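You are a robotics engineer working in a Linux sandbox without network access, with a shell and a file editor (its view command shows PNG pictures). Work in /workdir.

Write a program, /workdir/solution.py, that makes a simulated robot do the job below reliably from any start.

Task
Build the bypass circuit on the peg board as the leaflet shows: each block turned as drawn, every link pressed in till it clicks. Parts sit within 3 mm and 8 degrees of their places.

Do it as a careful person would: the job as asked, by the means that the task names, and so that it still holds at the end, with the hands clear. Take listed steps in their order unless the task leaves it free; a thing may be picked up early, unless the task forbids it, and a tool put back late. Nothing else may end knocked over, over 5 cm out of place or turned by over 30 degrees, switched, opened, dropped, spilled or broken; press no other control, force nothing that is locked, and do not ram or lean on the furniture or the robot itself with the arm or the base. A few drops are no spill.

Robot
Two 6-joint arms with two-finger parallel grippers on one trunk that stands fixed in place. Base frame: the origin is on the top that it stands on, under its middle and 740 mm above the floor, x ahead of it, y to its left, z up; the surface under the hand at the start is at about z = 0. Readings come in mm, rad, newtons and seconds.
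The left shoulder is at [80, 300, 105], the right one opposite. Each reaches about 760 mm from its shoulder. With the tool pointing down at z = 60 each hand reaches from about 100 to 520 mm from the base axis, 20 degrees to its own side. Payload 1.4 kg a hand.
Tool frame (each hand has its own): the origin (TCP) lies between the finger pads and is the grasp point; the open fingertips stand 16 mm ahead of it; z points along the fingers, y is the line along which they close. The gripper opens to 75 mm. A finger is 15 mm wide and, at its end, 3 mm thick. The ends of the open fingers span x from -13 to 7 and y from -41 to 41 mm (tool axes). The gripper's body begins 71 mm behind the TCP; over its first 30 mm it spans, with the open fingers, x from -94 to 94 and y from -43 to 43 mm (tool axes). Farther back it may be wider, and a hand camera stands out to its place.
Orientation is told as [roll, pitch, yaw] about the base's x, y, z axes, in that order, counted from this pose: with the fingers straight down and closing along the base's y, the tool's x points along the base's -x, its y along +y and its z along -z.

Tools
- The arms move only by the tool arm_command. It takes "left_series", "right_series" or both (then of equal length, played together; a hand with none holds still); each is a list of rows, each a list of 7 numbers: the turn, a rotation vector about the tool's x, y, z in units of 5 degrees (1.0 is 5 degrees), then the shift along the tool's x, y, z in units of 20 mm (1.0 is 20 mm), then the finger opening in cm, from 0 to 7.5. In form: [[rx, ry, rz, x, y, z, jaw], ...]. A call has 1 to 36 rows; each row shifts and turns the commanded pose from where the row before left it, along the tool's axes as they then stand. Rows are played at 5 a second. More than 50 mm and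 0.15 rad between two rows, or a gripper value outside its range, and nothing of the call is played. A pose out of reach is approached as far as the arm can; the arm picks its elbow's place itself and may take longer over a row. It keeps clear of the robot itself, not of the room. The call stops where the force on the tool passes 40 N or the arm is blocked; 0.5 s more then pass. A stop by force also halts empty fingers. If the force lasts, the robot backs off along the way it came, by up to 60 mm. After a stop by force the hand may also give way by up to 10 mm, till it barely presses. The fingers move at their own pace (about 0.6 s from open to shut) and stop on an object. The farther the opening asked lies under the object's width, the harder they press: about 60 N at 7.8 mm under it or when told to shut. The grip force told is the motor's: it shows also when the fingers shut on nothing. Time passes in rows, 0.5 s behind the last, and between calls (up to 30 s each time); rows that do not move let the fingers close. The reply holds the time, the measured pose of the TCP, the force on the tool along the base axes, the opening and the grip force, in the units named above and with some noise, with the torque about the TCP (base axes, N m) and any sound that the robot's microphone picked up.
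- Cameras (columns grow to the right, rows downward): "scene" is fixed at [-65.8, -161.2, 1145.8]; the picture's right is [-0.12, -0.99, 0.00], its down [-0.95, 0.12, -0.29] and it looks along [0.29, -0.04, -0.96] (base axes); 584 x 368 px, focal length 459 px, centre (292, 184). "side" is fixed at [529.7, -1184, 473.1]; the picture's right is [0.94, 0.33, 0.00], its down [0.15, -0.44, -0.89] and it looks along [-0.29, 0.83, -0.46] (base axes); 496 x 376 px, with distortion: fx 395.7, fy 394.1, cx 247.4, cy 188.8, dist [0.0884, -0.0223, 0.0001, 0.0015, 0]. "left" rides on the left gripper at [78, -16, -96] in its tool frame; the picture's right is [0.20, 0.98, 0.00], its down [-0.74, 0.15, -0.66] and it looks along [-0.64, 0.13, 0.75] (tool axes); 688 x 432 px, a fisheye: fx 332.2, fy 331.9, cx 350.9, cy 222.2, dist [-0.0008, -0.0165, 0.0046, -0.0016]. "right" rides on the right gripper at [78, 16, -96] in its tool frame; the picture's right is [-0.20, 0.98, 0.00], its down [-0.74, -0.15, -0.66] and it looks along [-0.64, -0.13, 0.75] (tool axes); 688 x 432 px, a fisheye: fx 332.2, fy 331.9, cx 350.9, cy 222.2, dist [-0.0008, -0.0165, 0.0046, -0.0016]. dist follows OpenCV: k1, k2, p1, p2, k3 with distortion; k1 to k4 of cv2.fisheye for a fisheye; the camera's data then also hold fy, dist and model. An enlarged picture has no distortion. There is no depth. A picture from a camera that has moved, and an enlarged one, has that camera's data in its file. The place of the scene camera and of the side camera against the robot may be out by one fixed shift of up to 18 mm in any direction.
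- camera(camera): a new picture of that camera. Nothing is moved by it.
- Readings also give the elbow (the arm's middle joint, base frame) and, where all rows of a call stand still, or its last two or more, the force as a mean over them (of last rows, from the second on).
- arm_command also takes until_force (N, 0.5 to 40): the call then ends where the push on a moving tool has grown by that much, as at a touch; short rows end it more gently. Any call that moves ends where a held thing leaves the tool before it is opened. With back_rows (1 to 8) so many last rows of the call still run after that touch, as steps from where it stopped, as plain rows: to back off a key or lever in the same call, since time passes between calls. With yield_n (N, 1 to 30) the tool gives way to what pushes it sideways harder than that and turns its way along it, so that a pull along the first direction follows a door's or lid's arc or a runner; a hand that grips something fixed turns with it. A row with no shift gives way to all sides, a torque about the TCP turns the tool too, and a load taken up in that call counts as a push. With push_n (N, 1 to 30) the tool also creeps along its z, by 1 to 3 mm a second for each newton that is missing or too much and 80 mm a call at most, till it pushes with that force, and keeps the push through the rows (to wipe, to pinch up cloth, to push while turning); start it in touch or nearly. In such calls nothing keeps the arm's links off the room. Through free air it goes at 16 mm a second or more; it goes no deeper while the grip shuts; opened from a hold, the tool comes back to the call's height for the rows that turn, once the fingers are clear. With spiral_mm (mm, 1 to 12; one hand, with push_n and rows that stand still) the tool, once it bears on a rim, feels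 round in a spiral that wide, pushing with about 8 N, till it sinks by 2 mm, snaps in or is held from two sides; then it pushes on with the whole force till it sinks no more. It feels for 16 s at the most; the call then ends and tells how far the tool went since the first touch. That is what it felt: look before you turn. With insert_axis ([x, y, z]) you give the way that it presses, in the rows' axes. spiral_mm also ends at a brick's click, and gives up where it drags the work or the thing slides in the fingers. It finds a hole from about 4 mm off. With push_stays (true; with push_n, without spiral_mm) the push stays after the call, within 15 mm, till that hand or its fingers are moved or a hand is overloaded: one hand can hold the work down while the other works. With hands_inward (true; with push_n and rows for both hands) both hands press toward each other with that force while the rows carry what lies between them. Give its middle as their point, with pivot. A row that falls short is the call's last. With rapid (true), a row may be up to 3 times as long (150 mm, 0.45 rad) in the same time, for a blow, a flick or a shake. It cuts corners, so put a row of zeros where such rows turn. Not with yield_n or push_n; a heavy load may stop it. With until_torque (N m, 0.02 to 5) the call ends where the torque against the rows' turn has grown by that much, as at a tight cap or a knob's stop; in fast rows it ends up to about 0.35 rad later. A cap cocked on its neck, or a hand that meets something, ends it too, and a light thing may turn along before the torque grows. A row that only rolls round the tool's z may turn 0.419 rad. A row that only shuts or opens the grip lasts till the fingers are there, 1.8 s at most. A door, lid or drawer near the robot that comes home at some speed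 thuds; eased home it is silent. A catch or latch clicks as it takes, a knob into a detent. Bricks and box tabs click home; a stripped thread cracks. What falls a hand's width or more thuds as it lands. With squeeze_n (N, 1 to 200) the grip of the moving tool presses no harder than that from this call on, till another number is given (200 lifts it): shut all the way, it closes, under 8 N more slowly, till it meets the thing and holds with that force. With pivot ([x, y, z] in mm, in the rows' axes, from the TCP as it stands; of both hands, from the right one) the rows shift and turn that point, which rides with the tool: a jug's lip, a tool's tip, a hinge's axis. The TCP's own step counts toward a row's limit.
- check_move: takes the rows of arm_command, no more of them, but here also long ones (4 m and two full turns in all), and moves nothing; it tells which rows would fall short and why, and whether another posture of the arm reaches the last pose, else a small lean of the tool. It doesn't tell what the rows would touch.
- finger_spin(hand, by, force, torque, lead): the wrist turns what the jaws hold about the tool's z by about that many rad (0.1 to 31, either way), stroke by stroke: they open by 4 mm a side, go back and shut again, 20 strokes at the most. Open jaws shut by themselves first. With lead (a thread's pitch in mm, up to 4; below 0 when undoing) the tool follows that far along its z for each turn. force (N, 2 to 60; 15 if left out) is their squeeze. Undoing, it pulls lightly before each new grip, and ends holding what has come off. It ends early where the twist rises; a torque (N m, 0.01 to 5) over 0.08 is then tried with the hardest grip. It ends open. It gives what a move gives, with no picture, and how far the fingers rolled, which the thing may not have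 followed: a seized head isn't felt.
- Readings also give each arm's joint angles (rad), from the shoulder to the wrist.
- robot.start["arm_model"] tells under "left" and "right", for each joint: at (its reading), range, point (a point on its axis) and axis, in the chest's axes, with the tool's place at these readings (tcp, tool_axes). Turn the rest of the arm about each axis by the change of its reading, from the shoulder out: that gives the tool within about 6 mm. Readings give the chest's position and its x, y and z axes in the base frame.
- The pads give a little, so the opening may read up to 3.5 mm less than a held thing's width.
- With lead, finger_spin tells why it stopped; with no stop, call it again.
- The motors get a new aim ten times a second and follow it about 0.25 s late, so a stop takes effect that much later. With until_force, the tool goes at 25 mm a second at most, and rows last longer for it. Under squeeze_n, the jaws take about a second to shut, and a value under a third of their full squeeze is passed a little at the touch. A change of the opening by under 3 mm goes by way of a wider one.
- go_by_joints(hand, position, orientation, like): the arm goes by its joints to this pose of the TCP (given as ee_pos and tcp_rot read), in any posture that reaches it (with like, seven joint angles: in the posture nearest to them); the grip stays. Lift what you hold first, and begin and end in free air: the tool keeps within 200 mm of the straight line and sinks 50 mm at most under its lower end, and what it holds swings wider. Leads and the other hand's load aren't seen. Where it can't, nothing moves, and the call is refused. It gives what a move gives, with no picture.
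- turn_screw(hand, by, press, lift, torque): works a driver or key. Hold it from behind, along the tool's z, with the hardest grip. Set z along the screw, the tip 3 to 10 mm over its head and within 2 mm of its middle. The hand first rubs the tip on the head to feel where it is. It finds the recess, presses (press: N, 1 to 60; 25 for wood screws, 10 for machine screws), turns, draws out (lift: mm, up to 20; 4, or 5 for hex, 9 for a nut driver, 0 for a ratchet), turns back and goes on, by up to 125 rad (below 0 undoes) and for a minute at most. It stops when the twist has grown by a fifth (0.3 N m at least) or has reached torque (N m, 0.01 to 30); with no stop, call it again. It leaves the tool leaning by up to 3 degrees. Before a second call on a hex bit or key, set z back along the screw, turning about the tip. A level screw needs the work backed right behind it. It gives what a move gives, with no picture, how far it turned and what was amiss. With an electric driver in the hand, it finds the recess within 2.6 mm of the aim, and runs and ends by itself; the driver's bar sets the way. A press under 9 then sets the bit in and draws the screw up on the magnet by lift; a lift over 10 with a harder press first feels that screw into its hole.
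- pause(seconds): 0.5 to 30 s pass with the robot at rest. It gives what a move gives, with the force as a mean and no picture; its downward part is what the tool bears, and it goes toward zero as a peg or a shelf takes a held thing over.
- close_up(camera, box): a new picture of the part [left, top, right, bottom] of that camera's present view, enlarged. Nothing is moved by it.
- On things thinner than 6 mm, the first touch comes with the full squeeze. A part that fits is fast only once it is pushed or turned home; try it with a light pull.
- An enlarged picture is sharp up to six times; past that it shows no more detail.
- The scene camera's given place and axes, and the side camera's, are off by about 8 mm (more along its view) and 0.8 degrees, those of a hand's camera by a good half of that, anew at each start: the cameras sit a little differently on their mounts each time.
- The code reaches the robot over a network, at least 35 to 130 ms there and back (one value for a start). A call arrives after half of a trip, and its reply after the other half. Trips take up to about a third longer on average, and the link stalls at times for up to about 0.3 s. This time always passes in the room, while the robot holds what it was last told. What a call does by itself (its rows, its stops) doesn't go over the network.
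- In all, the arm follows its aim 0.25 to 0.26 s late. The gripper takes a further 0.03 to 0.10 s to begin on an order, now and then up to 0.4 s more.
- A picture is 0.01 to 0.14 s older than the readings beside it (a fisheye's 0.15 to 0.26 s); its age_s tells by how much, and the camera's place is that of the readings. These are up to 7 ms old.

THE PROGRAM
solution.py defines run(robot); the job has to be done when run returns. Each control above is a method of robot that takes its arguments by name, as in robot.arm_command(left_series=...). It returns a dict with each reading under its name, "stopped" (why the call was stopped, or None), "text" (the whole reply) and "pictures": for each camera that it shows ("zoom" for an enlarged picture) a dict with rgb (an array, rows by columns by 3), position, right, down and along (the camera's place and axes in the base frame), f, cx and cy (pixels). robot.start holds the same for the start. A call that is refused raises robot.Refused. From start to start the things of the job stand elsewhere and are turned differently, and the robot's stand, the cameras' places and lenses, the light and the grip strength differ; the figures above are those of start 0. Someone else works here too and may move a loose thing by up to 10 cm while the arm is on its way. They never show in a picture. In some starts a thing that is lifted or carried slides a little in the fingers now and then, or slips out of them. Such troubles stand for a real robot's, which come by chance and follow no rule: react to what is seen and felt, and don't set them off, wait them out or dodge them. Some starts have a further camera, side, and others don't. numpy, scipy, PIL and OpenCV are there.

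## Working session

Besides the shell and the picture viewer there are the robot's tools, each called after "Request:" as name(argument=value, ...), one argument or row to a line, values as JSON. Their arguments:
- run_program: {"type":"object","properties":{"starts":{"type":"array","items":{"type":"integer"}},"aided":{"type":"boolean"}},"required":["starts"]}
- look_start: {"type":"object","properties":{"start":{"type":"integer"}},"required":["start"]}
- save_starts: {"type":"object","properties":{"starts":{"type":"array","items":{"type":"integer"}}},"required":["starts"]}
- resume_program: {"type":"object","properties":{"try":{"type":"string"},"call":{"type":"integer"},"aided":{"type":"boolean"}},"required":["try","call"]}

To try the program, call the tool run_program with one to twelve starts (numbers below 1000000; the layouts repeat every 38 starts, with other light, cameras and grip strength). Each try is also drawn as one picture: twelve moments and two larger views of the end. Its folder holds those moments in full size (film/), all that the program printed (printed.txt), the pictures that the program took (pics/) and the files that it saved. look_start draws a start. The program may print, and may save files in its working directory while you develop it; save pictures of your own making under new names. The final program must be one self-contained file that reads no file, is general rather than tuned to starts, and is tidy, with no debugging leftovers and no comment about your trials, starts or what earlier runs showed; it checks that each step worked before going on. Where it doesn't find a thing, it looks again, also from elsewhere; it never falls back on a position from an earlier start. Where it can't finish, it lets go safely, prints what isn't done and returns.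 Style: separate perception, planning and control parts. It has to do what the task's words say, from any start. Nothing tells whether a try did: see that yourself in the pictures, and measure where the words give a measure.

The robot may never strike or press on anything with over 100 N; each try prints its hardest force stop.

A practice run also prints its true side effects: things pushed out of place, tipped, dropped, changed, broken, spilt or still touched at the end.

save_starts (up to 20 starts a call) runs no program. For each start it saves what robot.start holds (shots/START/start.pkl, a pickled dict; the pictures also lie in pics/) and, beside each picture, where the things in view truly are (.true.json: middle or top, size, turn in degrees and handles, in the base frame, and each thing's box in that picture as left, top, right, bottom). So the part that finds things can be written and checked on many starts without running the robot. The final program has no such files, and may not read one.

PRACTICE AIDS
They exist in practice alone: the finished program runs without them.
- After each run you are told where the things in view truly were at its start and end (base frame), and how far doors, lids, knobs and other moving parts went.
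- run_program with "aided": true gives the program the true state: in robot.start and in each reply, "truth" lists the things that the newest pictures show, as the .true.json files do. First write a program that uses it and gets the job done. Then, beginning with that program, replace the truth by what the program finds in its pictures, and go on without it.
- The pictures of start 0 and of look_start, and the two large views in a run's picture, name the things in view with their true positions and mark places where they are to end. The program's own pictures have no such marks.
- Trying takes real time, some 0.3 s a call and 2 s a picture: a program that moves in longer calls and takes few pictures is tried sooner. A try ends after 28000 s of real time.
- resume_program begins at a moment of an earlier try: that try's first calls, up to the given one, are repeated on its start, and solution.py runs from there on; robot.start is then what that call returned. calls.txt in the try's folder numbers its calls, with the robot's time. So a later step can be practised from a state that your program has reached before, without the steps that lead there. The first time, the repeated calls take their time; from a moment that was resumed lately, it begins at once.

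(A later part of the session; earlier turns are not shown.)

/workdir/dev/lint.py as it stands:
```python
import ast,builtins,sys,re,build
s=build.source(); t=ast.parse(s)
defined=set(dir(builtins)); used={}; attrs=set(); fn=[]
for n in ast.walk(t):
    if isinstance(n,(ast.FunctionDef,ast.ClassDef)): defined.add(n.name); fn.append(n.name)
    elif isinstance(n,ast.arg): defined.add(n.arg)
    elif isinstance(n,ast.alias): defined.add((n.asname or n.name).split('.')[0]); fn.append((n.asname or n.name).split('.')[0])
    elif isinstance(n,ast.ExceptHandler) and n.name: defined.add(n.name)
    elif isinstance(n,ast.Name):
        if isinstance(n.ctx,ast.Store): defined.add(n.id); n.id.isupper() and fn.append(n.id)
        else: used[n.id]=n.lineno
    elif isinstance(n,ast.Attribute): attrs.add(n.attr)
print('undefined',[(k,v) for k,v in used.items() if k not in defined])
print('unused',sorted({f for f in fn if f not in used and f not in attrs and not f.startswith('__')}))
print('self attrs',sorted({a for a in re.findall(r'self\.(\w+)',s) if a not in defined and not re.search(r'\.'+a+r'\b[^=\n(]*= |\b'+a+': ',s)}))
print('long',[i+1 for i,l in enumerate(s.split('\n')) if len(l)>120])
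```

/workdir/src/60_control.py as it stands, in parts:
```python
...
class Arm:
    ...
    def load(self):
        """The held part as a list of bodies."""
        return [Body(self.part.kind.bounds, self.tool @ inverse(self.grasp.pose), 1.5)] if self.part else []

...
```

View /tmp/o.png

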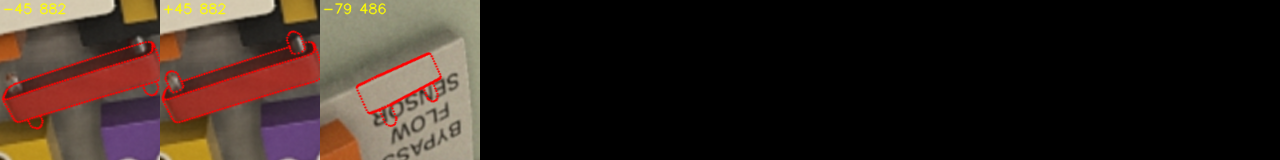

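```bash
cd /workdir/dev; export OMP_NUM_THREADS=1; python3 - <<'EOF'
import pickle,glob,collections
for d in sorted(glob.glob('/workdir/runs/02[2-9]_*')):
    try: log=pickle.load(open(d+'/log.pkl','rb'))
    except Exception as e: continue
    h=[(e[1],e[3].get('heard')) for e in log if e[0]=='cmd' and e[3].get('heard')]
    c=collections.Counter(str(x) for _,x in h)
    print(d[14:],dict(c),[n for n,x in h if 'pop' in str(x)])
EOF
awk '$1>=1172' ../runs/029_start76/out.txt | grep -n "sits\|CHECKALL\|SEAT\|pushed\|LOSE\|grip\|pop" | cut -c1-150 | tail -22
```

```text
022_start0 {'snap': 10} []
022_start10 {'snap': 10} []
022_start14 {'snap': 10} []
022_start8 {'snap': 10} []
023_start12 {'snap': 8} []
023_start13 {'snap': 10} []
023_start15 {'snap': 10} []
023_start19 {'snap': 10} []
025_start1 {'snap': 10} []
025_start12 {'snap': 10} []
025_start4 {'snap': 10} []
025_start5 {'snap': 10} []
026_start16 {'snap': 10} []
026_start18 {'snap': 10} []
026_start6 {'snap': 10} []
026_start7 {'snap': 10} []
027_start40 {'snap': 10} []
027_start41 {} []
027_start43 {'snap': 10} []
027_start46 {'snap': 10} []
027_start47 {'snap': 10, 'thud': 1} []
027_start49 {'snap': 11, 'pop': 1} [1268]
027_start53 {'snap': 10} []
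027_start55 {'snap': 10} []
028_start38 {'snap': 9} []
028_start45 {'snap': 10} []
028_start79 {'snap': 10} []
028_start87 {'snap': 10} []
029_start48 {'snap': 9} []
029_start76 {'snap': 11, 'thud': 1, 'pop': 1} [1169]
029_start79 {'snap': 10} []
5:1188 1967   grip off [ 0.3 -0.3 -0.2 -1.3 -0.8  0.9]
12:1221 2048   grip off [ 0.1  0.2  0.   0.3 -0.5 -0.2]
14:1228 2062  SEAT short link at (72, 0) on the board real 1820
18:1241 2076   pushed True [ 0.5 -0.2 -0.2] 4.5/0.2/2N 1.2/0.1/2N -0.2/0.6/6N [0. 0. 0. 0. 0.]
32:1269 2133   grip off [-0.2 -0.1 -0.2 -0.8 -0.3 -0.3]
37:1288 2165   grip off [-0.1  0.  -0.1  0.3 -0.4 -0.1]
44:1319 2238   grip off [ 0.1  0.2  0.3  0.4 -0.9 -0.2]
46:1326 2250  SEAT long link at (-36, -90) on the board real 1969
50:1346 2272   pushed True [ 1.  -0.7 -2. ] 4.7/1.1/1N 1.7/0.9/0N -0.5/0.7/3N -2.0/1.3/10N 
56:1359 2295   grip off [-0.4  0.2  0.2  0.2  0.9  0.3]
61:1380 2336   grip off [-0.4 -0.2 -0.  -0.5  1.1 -0.4]
68:1413 2413   grip off [ 0.  -0.1  0.1 -0.1  0.  -0.4]
70:1419 2423  SEAT short link at (0, 60) on the board real 2106
74:1430 2436   pushed True [ 0.3 -0.  -0.4] 3.8/0.8/1N 1.1/0.5/0N -0.4/0.4/9N [0. 0. 0. 0. 1.]
76:1435 2443  CHECKALL
78:1438 2447   sits False long link at (-36, 30) on the board
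80:1441 2452   sits False long link at (-36, 30) on the board
82:1444 2457   sits False long link at (-36, 30) on the board
83:1444 2457  LOSE lon(325,-322,36 up -0 s200)
109:1493 2534   grip off [-0.2  0.2  0.3 -0.   1.4 -0. ]
111:1500 2546  SEAT long link at (-36, 30) on the board real 2213
115:1512 2558   pushed True [0.  1.3 0.2] 2.6/1.5/1N 0.2/1.7/4N 
```

```bash
cd /workdir/dev && export OMP_NUM_THREADS=1 && python3 lint.py; ls -la /workdir /workdir/dev /workdir/src 2>/dev/null | head -100; wc -l /workdir/src/* 2>/dev/null
```

```text
undefined []
unused ['run']
self attrs []
long [702]
/workdir:
total 180
drwxr-xr-x  8 agent agent   4096 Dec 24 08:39 .
drwxr-xr-x 22 root  root    4096 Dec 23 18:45 ..
drwxr-xr-x  3 agent agent   4096 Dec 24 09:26 dev
drwxr-xr-x  2 agent agent   4096 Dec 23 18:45 pics
drwxr-xr-x 78 agent agent   4096 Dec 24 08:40 runs
drwxr-xr-x 22 agent agent   4096 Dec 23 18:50 shots
-rw-r--r--  1 agent agent 139738 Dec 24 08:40 solution.py
drwxr-xr-x  2 agent agent   4096 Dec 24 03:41 src
drwxr-xr-x  3 agent agent   4096 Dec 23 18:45 start0

/workdir/dev:
total 2284
drwxr-xr-x 3 agent agent    4096 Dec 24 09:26 .
drwxr-xr-x 8 agent agent    4096 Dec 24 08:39 ..
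drwxr-xr-x 2 agent agent    4096 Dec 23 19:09 __pycache__
-rw-r--r-- 1 agent agent   16938 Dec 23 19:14 boardfit.pkl
-rw-r--r-- 1 agent agent  112599 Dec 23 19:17 boardfit2.pkl
-rw-r--r-- 1 agent agent     404 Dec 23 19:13 build.py
-rw-r--r-- 1 agent agent    1343 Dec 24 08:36 data.py
-rw-r--r-- 1 agent agent    2423 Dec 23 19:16 dims.py
-rw-r--r-- 1 agent agent     195 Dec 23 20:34 ed.py
-rw-r--r-- 1 agent agent     686 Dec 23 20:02 env.py
-rw-r--r-- 1 agent agent    1924 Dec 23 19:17 errm.py
-rw-r--r-- 1 agent agent    1939 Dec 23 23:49 errm2.py
-rw-r--r-- 1 agent agent    1887 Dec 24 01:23 errm3.py
-rw-r--r-- 1 agent agent    2451 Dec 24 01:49 errm4.py
-rw-r--r-- 1 agent agent    1050 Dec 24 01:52 errm5.py
-rw-r--r-- 1 agent agent     867 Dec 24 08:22 escape.py
-rw-r--r-- 1 agent agent    5543 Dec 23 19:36 exp1.py
-rw-r--r-- 1 agent agent    4487 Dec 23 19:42 exp2.py
-rw-r--r-- 1 agent agent     874 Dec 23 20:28 exp3.py
-rw-r--r-- 1 agent agent    1481 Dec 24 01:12 exp4.py
-rw-r--r-- 1 agent agent    1795 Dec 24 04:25 exp5.py
-rw-r--r-- 1 agent agent    2101 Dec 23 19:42 expbase.py
-rw-r--r-- 1 agent agent    1086 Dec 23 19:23 fing0.py
-rw-r--r-- 1 agent agent    3478 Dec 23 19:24 fing1.py
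-rw-r--r-- 1 agent agent    1904 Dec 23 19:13 fitboard.py
-rw-r--r-- 1 agent agent    1172 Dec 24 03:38 hand.py
-rw-r--r-- 1 agent agent     496 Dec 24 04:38 hints.py
-rw-r--r-- 1 agent agent    1042 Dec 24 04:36 inhand.py
-rw-r--r-- 1 agent agent    1234 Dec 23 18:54 kin.py
-rw-r--r-- 1 agent agent    4314 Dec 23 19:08 lib0.py
-rw-r--r-- 1 agent agent    1913 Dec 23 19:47 linkm.py
-rw-r--r-- 1 agent agent    1095 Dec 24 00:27 lint.py
-rw-r--r-- 1 agent agent    2017 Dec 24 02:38 loads.py
-rw-r--r-- 1 agent agent  366200 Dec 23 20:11 m1.png
-rw-r--r-- 1 agent agent 1562934 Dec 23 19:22 m2.png
-rw-r--r-- 1 agent agent    1165 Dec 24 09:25 miss.py
-rw-r--r-- 1 agent agent    1079 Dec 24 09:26 miss2.py
-rw-r--r-- 1 agent agent     632 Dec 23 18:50 mont.py
-rw-r--r-- 1 agent agent     676 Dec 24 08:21 nopath.py
-rw-r--r-- 1 agent agent     711 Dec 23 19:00 ortho0.py
-rw-r--r-- 1 agent agent    2916 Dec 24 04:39 plansim.py
-rw-r--r-- 1 agent agent    1631 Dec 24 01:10 pushes.py
-rw-r--r-- 1 agent agent     937 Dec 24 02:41 pushtruth.py
-rw-r--r-- 1 agent agent     680 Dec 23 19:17 refit.py
-rw-r--r-- 1 agent agent    1757 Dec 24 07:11 reparts.py
-rw-r--r-- 1 agent agent    2230 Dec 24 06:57 rl.py
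-rw-r--r-- 1 agent agent    1028 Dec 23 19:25 sag.py
-rw-r--r-- 1 agent agent    1574 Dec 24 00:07 scenes.py
-rw-r--r-- 1 agent agent    1389 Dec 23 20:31 selfm.py
-rw-r--r-- 1 agent agent    1274 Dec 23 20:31 selfm2.py
-rw-r--r-- 1 agent agent     820 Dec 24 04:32 selfm3.py
-rw-r--r-- 1 agent agent    1601 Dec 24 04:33 selfm4.py
-rw-r--r-- 1 agent agent    1463 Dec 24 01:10 servo.py
-rw-r--r-- 1 agent agent     758 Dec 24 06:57 show.py
-rw-r--r-- 1 agent agent     757 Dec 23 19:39 showlog.py
-rw-r--r-- 1 agent agent     556 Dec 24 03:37 stats.py
-rw-r--r-- 1 agent agent    1033 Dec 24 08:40 stress.py
-rw-r--r-- 1 agent agent    1448 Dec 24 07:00 t.py
-rw-r--r-- 1 agent agent    1662 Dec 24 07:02 t2.py
-rw-r--r-- 1 agent agent    1644 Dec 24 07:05 t3.py
-rw-r--r-- 1 agent agent     618 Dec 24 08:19 t4.py
-rw-r--r-- 1 agent agent    1151 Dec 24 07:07 t5.py
-rw-r--r-- 1 agent agent    2130 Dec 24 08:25 tight.py
-rw-r--r-- 1 agent agent    7120 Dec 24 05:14 trace.py
-rw-r--r-- 1 agent agent    2037 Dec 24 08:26 trench.py
-rw-r--r-- 1 agent agent    1498 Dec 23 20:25 why.py

/workdir/src:
total 160
drwxr-xr-x 2 agent agent  4096 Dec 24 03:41 .
drwxr-xr-x 8 agent agent  4096 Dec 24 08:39 ..
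-rw-r--r-- 1 agent agent  3449 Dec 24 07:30 00_head.py
-rw-r--r-- 1 agent agent  5371 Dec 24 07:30 10_shapes.py
-rw-r--r-- 1 agent agent  9971 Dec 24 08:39 12_parts.py
-rw-r--r-- 1 agent agent 12070 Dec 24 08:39 20_vision.py
-rw-r--r-- 1 agent agent 16242 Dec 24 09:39 22_detect.py
-rw-r--r-- 1 agent agent  7484 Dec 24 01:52 30_arm.py
-rw-r--r-- 1 agent agent 14776 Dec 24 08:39 35_layout.py
-rw-r--r-- 1 agent agent 10147 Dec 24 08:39 40_room.py
-rw-r--r-- 1 agent agent  5944 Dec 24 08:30 45_grasps.py
-rw-r--r-- 1 agent agent 11511 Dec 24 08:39 50_planner.py
-rw-r--r-- 1 agent agent  8604 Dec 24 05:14 60_control.py
-rw-r--r-- 1 agent agent 11031 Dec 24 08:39 65_scout.py
-rw-r--r-- 1 agent agent  7170 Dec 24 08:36 68_handler.py
-rw-r--r-- 1 agent agent  8288 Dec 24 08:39 70_job.py
   133 /workdir/src/00_head.py
   124 /workdir/src/10_shapes.py
   185 /workdir/src/12_parts.py
   217 /workdir/src/20_vision.py
   275 /workdir/src/22_detect.py
   157 /workdir/src/30_arm.py
   259 /workdir/src/35_layout.py
   189 /workdir/src/40_room.py
   113 /workdir/src/45_grasps.py
   223 /workdir/src/50_planner.py
   190 /workdir/src/60_control.py
   206 /workdir/src/65_scout.py
   145 /workdir/src/68_handler.py
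   175 /workdir/src/70_job.py
  2591 total
```

```bash
cd /workdir/src && cat 00_head.py 10_shapes.py 12_parts.py
```

```text
"""Build the bypass circuit on the peg board.

Lengths are in mm and angles in rad.  Poses are 4 x 4 matrices.
"""
import collections
import contextlib
import functools
import itertools
import math
from dataclasses import dataclass, field, replace

import cv2
import numpy as np
from scipy.spatial import ConvexHull
from scipy.spatial.transform import Rotation


# ======================================================================
# Geometry
# ======================================================================

DEG = np.pi / 180


def turn(vector):
    return Rotation.from_rotvec(vector).as_matrix()


def turn_vector(matrix):
    return Rotation.from_matrix(matrix).as_rotvec()


def rot_x(angle):
    c, s = np.cos(angle), np.sin(angle)
    return np.array([[1, 0, 0], [0, c, -s], [0, s, c]])


def rot_y(angle):
    c, s = np.cos(angle), np.sin(angle)
    return np.array([[c, 0, s], [0, 1, 0], [-s, 0, c]])


def rot_z(angle):
    c, s = np.cos(angle), np.sin(angle)
    return np.array([[c, -s, 0], [s, c, 0], [0, 0, 1]])


def pose(rotation=np.eye(3), position=(0, 0, 0)):
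    result = np.eye(4)
    result[:3, :3] = rotation
    result[:3, 3] = position
    return result


def shift(x, y, z):
    return pose(position=(x, y, z))


def flat_pose(x, y, yaw, z=0.0):
    return pose(rot_z(yaw), (x, y, z))


def lifted(frame, height):
    return shift(0, 0, height) @ frame


def backed(tool, distance):
    return tool @ shift(0, 0, -distance)


def inverse(frame):
    return pose(frame[:3, :3].T, -frame[:3, :3].T @ frame[:3, 3])


def apply(frame, points):
    return np.asarray(points) @ frame[:3, :3].T + frame[:3, 3]


def twist_pose(twist):
    """The pose of a twist: a rotation vector followed by a shift."""
    return pose(turn(twist[:3]), twist[3:])


def pose_twist(frame):
    return np.concatenate([turn_vector(frame[:3, :3]), frame[:3, 3]])


def pose_gap(a, b):
    """The distance and the angle between two poses."""
    twist = pose_twist(inverse(a) @ b)
    return np.linalg.norm(twist[3:]), np.linalg.norm(twist[:3])


def poses_between(start, end, distance, angle):
    """Poses along a straight line, without its start, no farther apart than the distance and the angle."""
    swing, way = turn_vector(start[:3, :3].T @ end[:3, :3]), end[:3, 3] - start[:3, 3]
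    count = int(max(np.linalg.norm(way) / distance, np.linalg.norm(swing) / angle)) + 1
    return [pose(start[:3, :3] @ turn(swing * share), start[:3, 3] + way * share)
            for share in np.arange(1, count + 1) / count]


def adjoint(frame):
    """The matrix that takes a twist from this frame into the one that it stands in."""
    rotation = frame[:3, :3]
    return np.block([[rotation, np.zeros((3, 3))], [np.cross(frame[:3, 3], rotation.T).T, rotation]])


def turn_onto(a, b):
    """The least turn that takes one unit vector onto another."""
    return turn(unit(np.cross(a, b)) * np.arccos(np.clip(a @ b, -1, 1)))


def yaw_of(frame):
    return np.arctan2(frame[1, 0], frame[0, 0])


def wrap(angle, period=2 * np.pi):
    return (angle + period / 2) % period - period / 2


def lengths(vectors):
    return np.sqrt(np.einsum("...i,...i", vectors, vectors))


def unit(vectors):
    return vectors / (lengths(vectors)[..., None] + 1e-12)


def spread(tilt, yaw, sideways, height):
    """Standard deviations of a twist, from degrees and mm."""
    return np.array([tilt * DEG, tilt * DEG, yaw * DEG, sideways, sideways, height])


# ======================================================================
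# Shapes
# ======================================================================

class Solid:
    """A convex body: its bounding planes and points along its edges."""

    def __init__(self, corners, spacing=1.5, creases=True):
        self.corners = corners = np.asarray(corners, float)
        hull = ConvexHull(corners)
        self.planes = np.unique(hull.equations.round(5), axis=0)
        self.centre = (corners.min(0) + corners.max(0)) / 2
        self.radius = np.linalg.norm(corners - self.centre, axis=1).max()
        rows = []
        for face, others in enumerate(hull.neighbors):
            for k, other in enumerate(others):
                normals = hull.equations[[face, other], :3]
                if other < face or normals[0] @ normals[1] > 0.9999:
                    continue
                a, b = corners[np.delete(hull.simplices[face], k)]
                count = max(1, int(np.linalg.norm(b - a) / spacing))
                for s in (np.arange(count) + 0.5) / count:
                    rows.append([a + s * (b - a), unit(b - a), *normals])
        self.points, self.tangents, self.normal_a, self.normal_b = np.transpose(rows, (1, 0, 2))
        self.hull_points = np.vstack([corners, self.points])
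        self.sharp = creases & (np.sum(self.normal_a * self.normal_b, 1) < 0.8)

    def outline(self, eye):
        """Which edge points show from the eye: the silhouette and the sharp creases."""
        sight = eye - self.points
        a, b = (np.einsum("ij,ij->i", sight, normals) > 0 for normals in (self.normal_a, self.normal_b))
        return (a != b) | (a & b & self.sharp)

    def hides(self, points, eye, margin=0.0):
        """Which points this body, grown by the margin, hides from the eye."""
        start = points @ self.planes[:, :3].T + self.planes[:, 3] - margin
        end = self.planes[:, :3] @ eye + self.planes[:, 3] - margin
        crossing = start / (start - end + 1e-12)
        enter = np.where(start > 0, np.where(end > 0, 2.0, crossing), 0.0).max(1)
        leave = np.where((start <= 0) & (end > 0), crossing, 1.0).min(1)
        return enter < leave


def box(low, high, **options):
    return Solid(list(itertools.product(*zip(low, high))), **options)


def standing_box(size, **options):
    return box(np.multiply(size, (-0.5, -0.5, 0)), np.multiply(size, (0.5, 0.5, 1)), **options)


def coarse_box(low, high):
    return box(low, high, spacing=18.0)


def rounded_box(length, width, bottom, top, corners, fillet, **options):
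    """A box with filleted top and bottom edges, and upright edges rounded by one radius at each end."""
    points = []
    for lift in np.radians([0, 45, 90]):
        inset, rise = fillet * (1 - np.cos(lift)), fillet * (1 - np.sin(lift))
        for angle, (sx, corner), sy in itertools.product(np.arange(5) * np.pi / 8, zip((-1, 1), corners), (-1, 1)):
            x = sx * (length / 2 - corner + (corner - inset) * np.cos(angle))
            y = sy * (width / 2 - corner + (corner - inset) * np.sin(angle))
            points += [(x, y, bottom + rise), (x, y, top - rise)]
    return Solid(np.unique(np.round(points, 6), axis=0), **options)


@dataclass(eq=False)
class Body:
    """A solid at a pose, with a margin round it."""
    solid: Solid
    pose: np.ndarray
    margin: float = 0.0


def hidden(points, eye, bodies):
    """Which points the bodies hide from the eye."""
    result = np.zeros(len(points), bool)
    rays = unit(points - eye)
    for body in bodies:
        offset = apply(body.pose, body.solid.centre) - eye
        near = ~result & (offset @ offset - (rays @ offset) ** 2 < (body.solid.radius + 2 * abs(body.margin)) ** 2)
        if near.any():
            into = inverse(body.pose)
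            result[near] = body.solid.hides(apply(into, points[near]), apply(into, eye), body.margin)
    return result


@dataclass
class Marks:
    """Lines on a surface."""
    points: np.ndarray
    tangents: np.ndarray
    polarity: int = 1         # 1 if they are brighter to the left, 0 if that varies
    facing: int = 0           # 1 if they show only from above, -1 if only from below


class Shape:
    """A rigid thing as a camera sees it: convex bodies and the marks on them."""

    def __init__(self, solids, marks=(), covers=None):
        self.solids = solids
        self.marks = marks
        self.covers = solids if covers is None else covers

    def outline(self, eye):
        """Visible edge points, their tangents and their polarity."""
        points, tangents, signs = [], [], []
        for solid in self.solids:
            shown = solid.outline(eye)
            for other in self.solids:
                if other is not solid and shown.any():
                    shown[shown] = ~other.hides(solid.points[shown], eye, -0.05)
            points.append(solid.points[shown])
            tangents.append(solid.tangents[shown])
            signs.append(np.zeros(shown.sum()))
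        for marks in self.marks:
            if not marks.facing or marks.facing * unit(eye - marks.points[0] * (0, 0, 1))[2] > 0.15:
                points.append(marks.points)
                tangents.append(marks.tangents)
                signs.append(np.full(len(marks.points), marks.polarity))
        return np.concatenate(points), np.concatenate(tangents), np.concatenate(signs)


# ======================================================================
# The kit, the leaflet's plan and the gripper
# ======================================================================

BLOCK_WIDTH, BLOCK_HEIGHT, SOCKET_WIDTH, PORT = 40.0, 18.0, 18.8, 13.0
LINK_WIDTH, LINK_HEIGHT, PIN_LENGTH, PIN_RADIUS = 12.0, 18.0, 7.0, 2.5
BOARD_SIZE = np.array([204.0, 244.0, 12.0])
RACK_SIZE = np.array([216.0, 168.0, 12.0])
LEAFLET_WIDTH, LEAFLET_LENGTH, LEAFLET_LEAN = 424.0, 304.0, 0.5
PEG_WIDTH, PEG_HEIGHT, PEG_CHAMFER = 18.0, 7.0, 1.6
PRINT_SCALE = 10


def block_print(ports, discs=(), strips=(), width=3.6):
    """The bright print on a block's top, as a picture with x to the right and y down."""
    def pixels(points):
        return np.round((np.array(points, float) + BLOCK_WIDTH / 2) * PRINT_SCALE - 0.5).astype(np.int32)

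    image = np.zeros((int(BLOCK_WIDTH * PRINT_SCALE),) * 2, np.uint8)
    for a, b, *own_width in strips:
        a, b = np.array(a, float), np.array(b, float)
        across = unit(b - a)[::-1] * [1, -1] * (own_width[0] if own_width else width) / 2
        cv2.fillConvexPoly(image, pixels([a - across, a + across, b + across, b - across]), 255)
    rings = [(port, 5.15, 255) for port in ports] + [(port, 3.35, 0) for port in ports]
    for centre, radius, value in [(*disc, 255) for disc in discs] + rings:
        cv2.circle(image, tuple(map(int, pixels(centre))), round(radius * PRINT_SCALE), value, -1)
    return image


def print_outline(image):
    """The lines round the print."""
    points, tangents = [], []
    for contour in cv2.findContours(image, cv2.RETR_LIST, cv2.CHAIN_APPROX_NONE)[0]:
        line = (contour[::-1, 0] + 0.5) / PRINT_SCALE - BLOCK_WIDTH / 2
        points.append(line[::PRINT_SCALE])
        tangents.append(unit(np.roll(line, -5, 0) - np.roll(line, 5, 0))[::PRINT_SCALE])
    return Marks(np.insert(np.concatenate(points), 2, BLOCK_HEIGHT, 1), np.insert(np.concatenate(tangents), 2, 0, 1),
                 facing=1)


def socket_outline():
    """The rim of the hole in a block's underside."""
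    lines = np.array([np.array([(along, SOCKET_WIDTH / 2, 0), (1, 0, 0)]) @ rot_z(quarter * np.pi / 2)
                      for quarter in range(4) for along in np.linspace(-8, 8, 12)])
    return Marks(lines[:, 0], lines[:, 1], polarity=0, facing=-1)


@dataclass(eq=False)
class Kind:
    """A kind of part.  Its frame stands on the table under the upright part's middle."""
    name: str
    shape: Shape
    colour: tuple             # against the table, as logarithms: red over green, blue over green, brightness
    size: np.ndarray
    period: float             # the turn about z after which it looks the same
    is_link: bool
    close_shapes: list        # true enough for an enlarged picture, one for each way round that shows there

    def __post_init__(self):
        self.bounds = standing_box(self.size, spacing=6.0)
        self.berth = standing_box(self.size + (26, 26, 10), spacing=10.0)   # the room that seating it takes

    @property
    def widths(self):
        """The size of its body, without pins."""
        return self.size - [0, 0, self.is_link * PIN_LENGTH]

    @property
    def centre(self):
        """The middle of its body."""
        return np.array([0, 0, (self.size[2] + self.is_link * PIN_LENGTH) / 2])


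def block_kind(name, colour, period, image):
    body = rounded_box(BLOCK_WIDTH, BLOCK_WIDTH, 0, BLOCK_HEIGHT, (0.6, 0.6), 0.5, creases=False)
    size = np.array([BLOCK_WIDTH, BLOCK_WIDTH, BLOCK_HEIGHT])
    shape = Shape([body], [print_outline(image), socket_outline()], [standing_box(size)])
    return Kind(name, shape, colour, size, period, False, [shape])


def link_kind(name, colour, pitch, corners):
    span = pitch - 2 * PORT
    size = np.array([span + LINK_WIDTH, LINK_WIDTH, LINK_HEIGHT])
    body = rounded_box(size[0], LINK_WIDTH, PIN_LENGTH, LINK_HEIGHT, (3.5, 3.5), 1.1, spacing=1.0)
    pin = [(radius * np.cos(angle), radius * np.sin(angle), z) for angle in np.arange(10) * np.pi / 5
           for radius, z in ((1.1, 0), (PIN_RADIUS, 1.6), (PIN_RADIUS, PIN_LENGTH))]
    pins = [Solid(np.add(pin, (x, 0, 0)), spacing=1.0, creases=False) for x in (-span / 2, span / 2)]
    cover = box([-size[0] / 2, -LINK_WIDTH / 2, PIN_LENGTH], [size[0] / 2, LINK_WIDTH / 2, size[2]])
    close_shapes = [Shape([rounded_box(size[0], LINK_WIDTH, PIN_LENGTH, LINK_HEIGHT, ends, 0.55, spacing=0.7), *pins])
                    for ends in sorted({corners, corners[::-1]})]
    return Kind(name, Shape([body, *pins], covers=[cover]), colour, size, np.pi, True, close_shapes)


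EAST, NORTH, WEST, SOUTH, MIDDLE = (PORT, 0), (0, PORT), (-PORT, 0), (0, -PORT), (0, 0)
WELL_PRINT = block_print([EAST], [((-7.2, 0), 9.2)], [(MIDDLE, EAST)])
COIL_STRIPS = [(WEST, (-3.9, 0)), ((-5, 0), (-5, 15.4)), ((-5, 14.3), (0, 14.3)), ((0, 15.4), (0, -15.4)),
               ((0, -14.3), (5, -14.3)), ((5, -15.4), (5, 0)), ((3.9, 0), EAST)]

INLET = block_kind("inlet block", (-0.47, 0.65, -0.6), 2 * np.pi, WELL_PRINT)
OUTLET = block_kind("outlet block", (0.38, 0.72, -0.48), 2 * np.pi, WELL_PRINT)
TEE = block_kind("tee block", (0.24, -1.25, -0.42), 2 * np.pi,
                 block_print([EAST, NORTH, SOUTH], strips=[(MIDDLE, EAST), (NORTH, SOUTH)]))
ELBOW = block_kind("elbow block", (0.68, -0.78, -0.52), 2 * np.pi,
                   block_print([EAST, NORTH], strips=[(MIDDLE, EAST), (MIDDLE, NORTH)]))
COIL = block_kind("coil block", (-0.72, -0.45, -0.73), np.pi, block_print([EAST, WEST], strips=COIL_STRIPS, width=2.2))
SENSOR = block_kind("sensor block", (0.04, 0.07, -1.18), np.pi,
                    block_print([EAST, WEST], strips=[(WEST, EAST), ((0, -14.4), (0, 14.4), 10.4)]))
WHITE_LINK = link_kind("short link", (0.055, 0.03, 0.2), 60, (2.8, 5.0))
RED_LINK = link_kind("long link", (1.3, 0.05, -0.9), 72, (5.0, 5.0))


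@dataclass(eq=False)
class Slot:
    """Where the leaflet puts a part.  The board's x points away from the robot, its y to the left."""
    step: int
    kind: Kind
    x: float
    y: float
    degrees: float

    @property
    def pose(self):
        height = BOARD_SIZE[2] + self.kind.is_link * (BLOCK_HEIGHT - PIN_LENGTH)
        return flat_pose(self.x, self.y, self.degrees * DEG, height)

    def lies_on(self, other):
        return self.kind.is_link > other.kind.is_link and math.dist((self.x, self.y), (other.x, other.y)) < BLOCK_WIDTH

    def __str__(self):
        return f"{self.kind.name} at ({self.x}, {self.y}) on the board"


SLOTS = [
    Slot(2, INLET, 0, 90, -90), Slot(2, TEE, 0, 30, 90), Slot(2, OUTLET, 0, -30, -90), Slot(2, TEE, 0, -90, 90),
    Slot(3, ELBOW, 72, 30, 180), Slot(3, COIL, 72, -30, 90), Slot(3, ELBOW, 72, -90, 90),
    Slot(3, ELBOW, -72, 30, -90), Slot(3, SENSOR, -72, -30, 90), Slot(3, ELBOW, -72, -90, 0),
    *[Slot(4, RED_LINK, x, y, 0) for x in (36, -36) for y in (30, -90)],
    *[Slot(4, WHITE_LINK, x, y, 90) for x, y in ((0, 60), (0, -60), (72, 0), (72, -60), (-72, 0), (-72, -60))],
]

PLATE = Shape([rounded_box(*BOARD_SIZE[:2], 0, BOARD_SIZE[2], (2.0, 2.0), 1.5, spacing=3.0, creases=False)],
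              covers=[standing_box(BOARD_SIZE, spacing=6.0)])
PEG = Shape([Solid([(sx * half, sy * half, z) for sx in (-1, 1) for sy in (-1, 1) for half, z in (
    (PEG_WIDTH / 2, 0), (PEG_WIDTH / 2, PEG_HEIGHT - PEG_CHAMFER), (PEG_WIDTH / 2 - PEG_CHAMFER, PEG_HEIGHT))])])
RACK = Shape([standing_box(RACK_SIZE, spacing=3.0)])
TAB = standing_box((26, 24, 6))
LEAFLET_TOP = LEAFLET_LENGTH * np.array([np.sin(LEAFLET_LEAN), 0, np.cos(LEAFLET_LEAN)])
LEAFLET = Shape([Solid([(x + depth, y, z) for x, _, z in (np.zeros(3), LEAFLET_TOP) for depth in (0, 1)
                        for y in (-LEAFLET_WIDTH / 2, LEAFLET_WIDTH / 2)], spacing=6.0, creases=False)])
LEAFLET_STAND = Solid([(x, y, z) for x, _, z in (np.zeros(3), LEAFLET_TOP, (LEAFLET_TOP[0] + 30, 0, 0))
                       for y in (-LEAFLET_WIDTH / 2, LEAFLET_WIDTH / 2)], spacing=20.0)
MAST = [Body(solid, np.eye(4), 3.0) for solid in (
    Solid([(55 * np.cos(a), 55 * np.sin(a), z) for a in np.arange(12) * np.pi / 6 for z in (0, 45)], spacing=18.0),
    coarse_box((-38, -38, 0), (38, 38, 100)),
    Solid([(x + dx, dy, z) for x, z in ((0, 90), (-210, 580)) for dx in (-24, 24) for dy in (-22, 22)], spacing=18.0))]
ARM_PLATES = [Body(coarse_box((-38, -102, 0), (38, 102, 4)), shift(60, 300 * side, 0)) for side in (-1, 1)]

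# A finger in the tool's frame, with y counted outward from half the opening.
FINGER_SECTIONS = [  # z, least x, most x, least y, most y
    (16, -7, 6, -0.2, 2.8), (-11, -30, 6.2, 0.9, 7.6), (-46, -66, 6.2, 2.2, 22.5), (-62, -66, 6.2, 2.2, 26)]
FINGER_EDGES = np.array([
    [(5.73, -0.24, 15.61), (6.0, 2.69, 16.37)], [(6.0, 2.69, 16.37), (6.05, 7.58, -11.0)],
    [(6.05, 7.58, -11.0), (6.21, 22.12, -46.15)], [(-50.33, 2.15, -34.0), (-6.88, -0.32, 14.52)]])
FINGER_PIECES = {side: [Solid([(x, side * y, z) for z, *limits in pair for x in limits[:2] for y in limits[2:]])
                        for pair in zip(FINGER_SECTIONS, FINGER_SECTIONS[1:])] for side in (-1, 1)}
PALM = box((-96, -66, -101), (8, 66, -52))
FINGERTIP, PADS, PAD_GIVE = 16.0, np.array([-2.0, 0.0, 10.0]), 1.1


def finger_silhouette(opening):
    """The outline that the open fingers show to their camera."""
    points, tangents = [], []
    for side, (a, b) in itertools.product((-1, 1), FINGER_EDGES):
        for share in np.linspace(0.1, 0.9, 2 + int(np.linalg.norm(b - a) / 2)):
            points.append((a + share * (b - a) + [0, opening / 2, 0]) * [1, side, 1])
            tangents.append(unit(b - a) * [side, 1, side])
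    return Shape([], [Marks(np.array(points), np.array(tangents))])


def gripper_blockers(tool, opening, margin=1.0):
    """The gripper as it hides things from a camera."""
    return [Body(PALM, tool, margin)] + [Body(piece, tool @ shift(0, side * opening / 2, 0), margin)
                                         for side, pieces in FINGER_PIECES.items() for piece in pieces]
```

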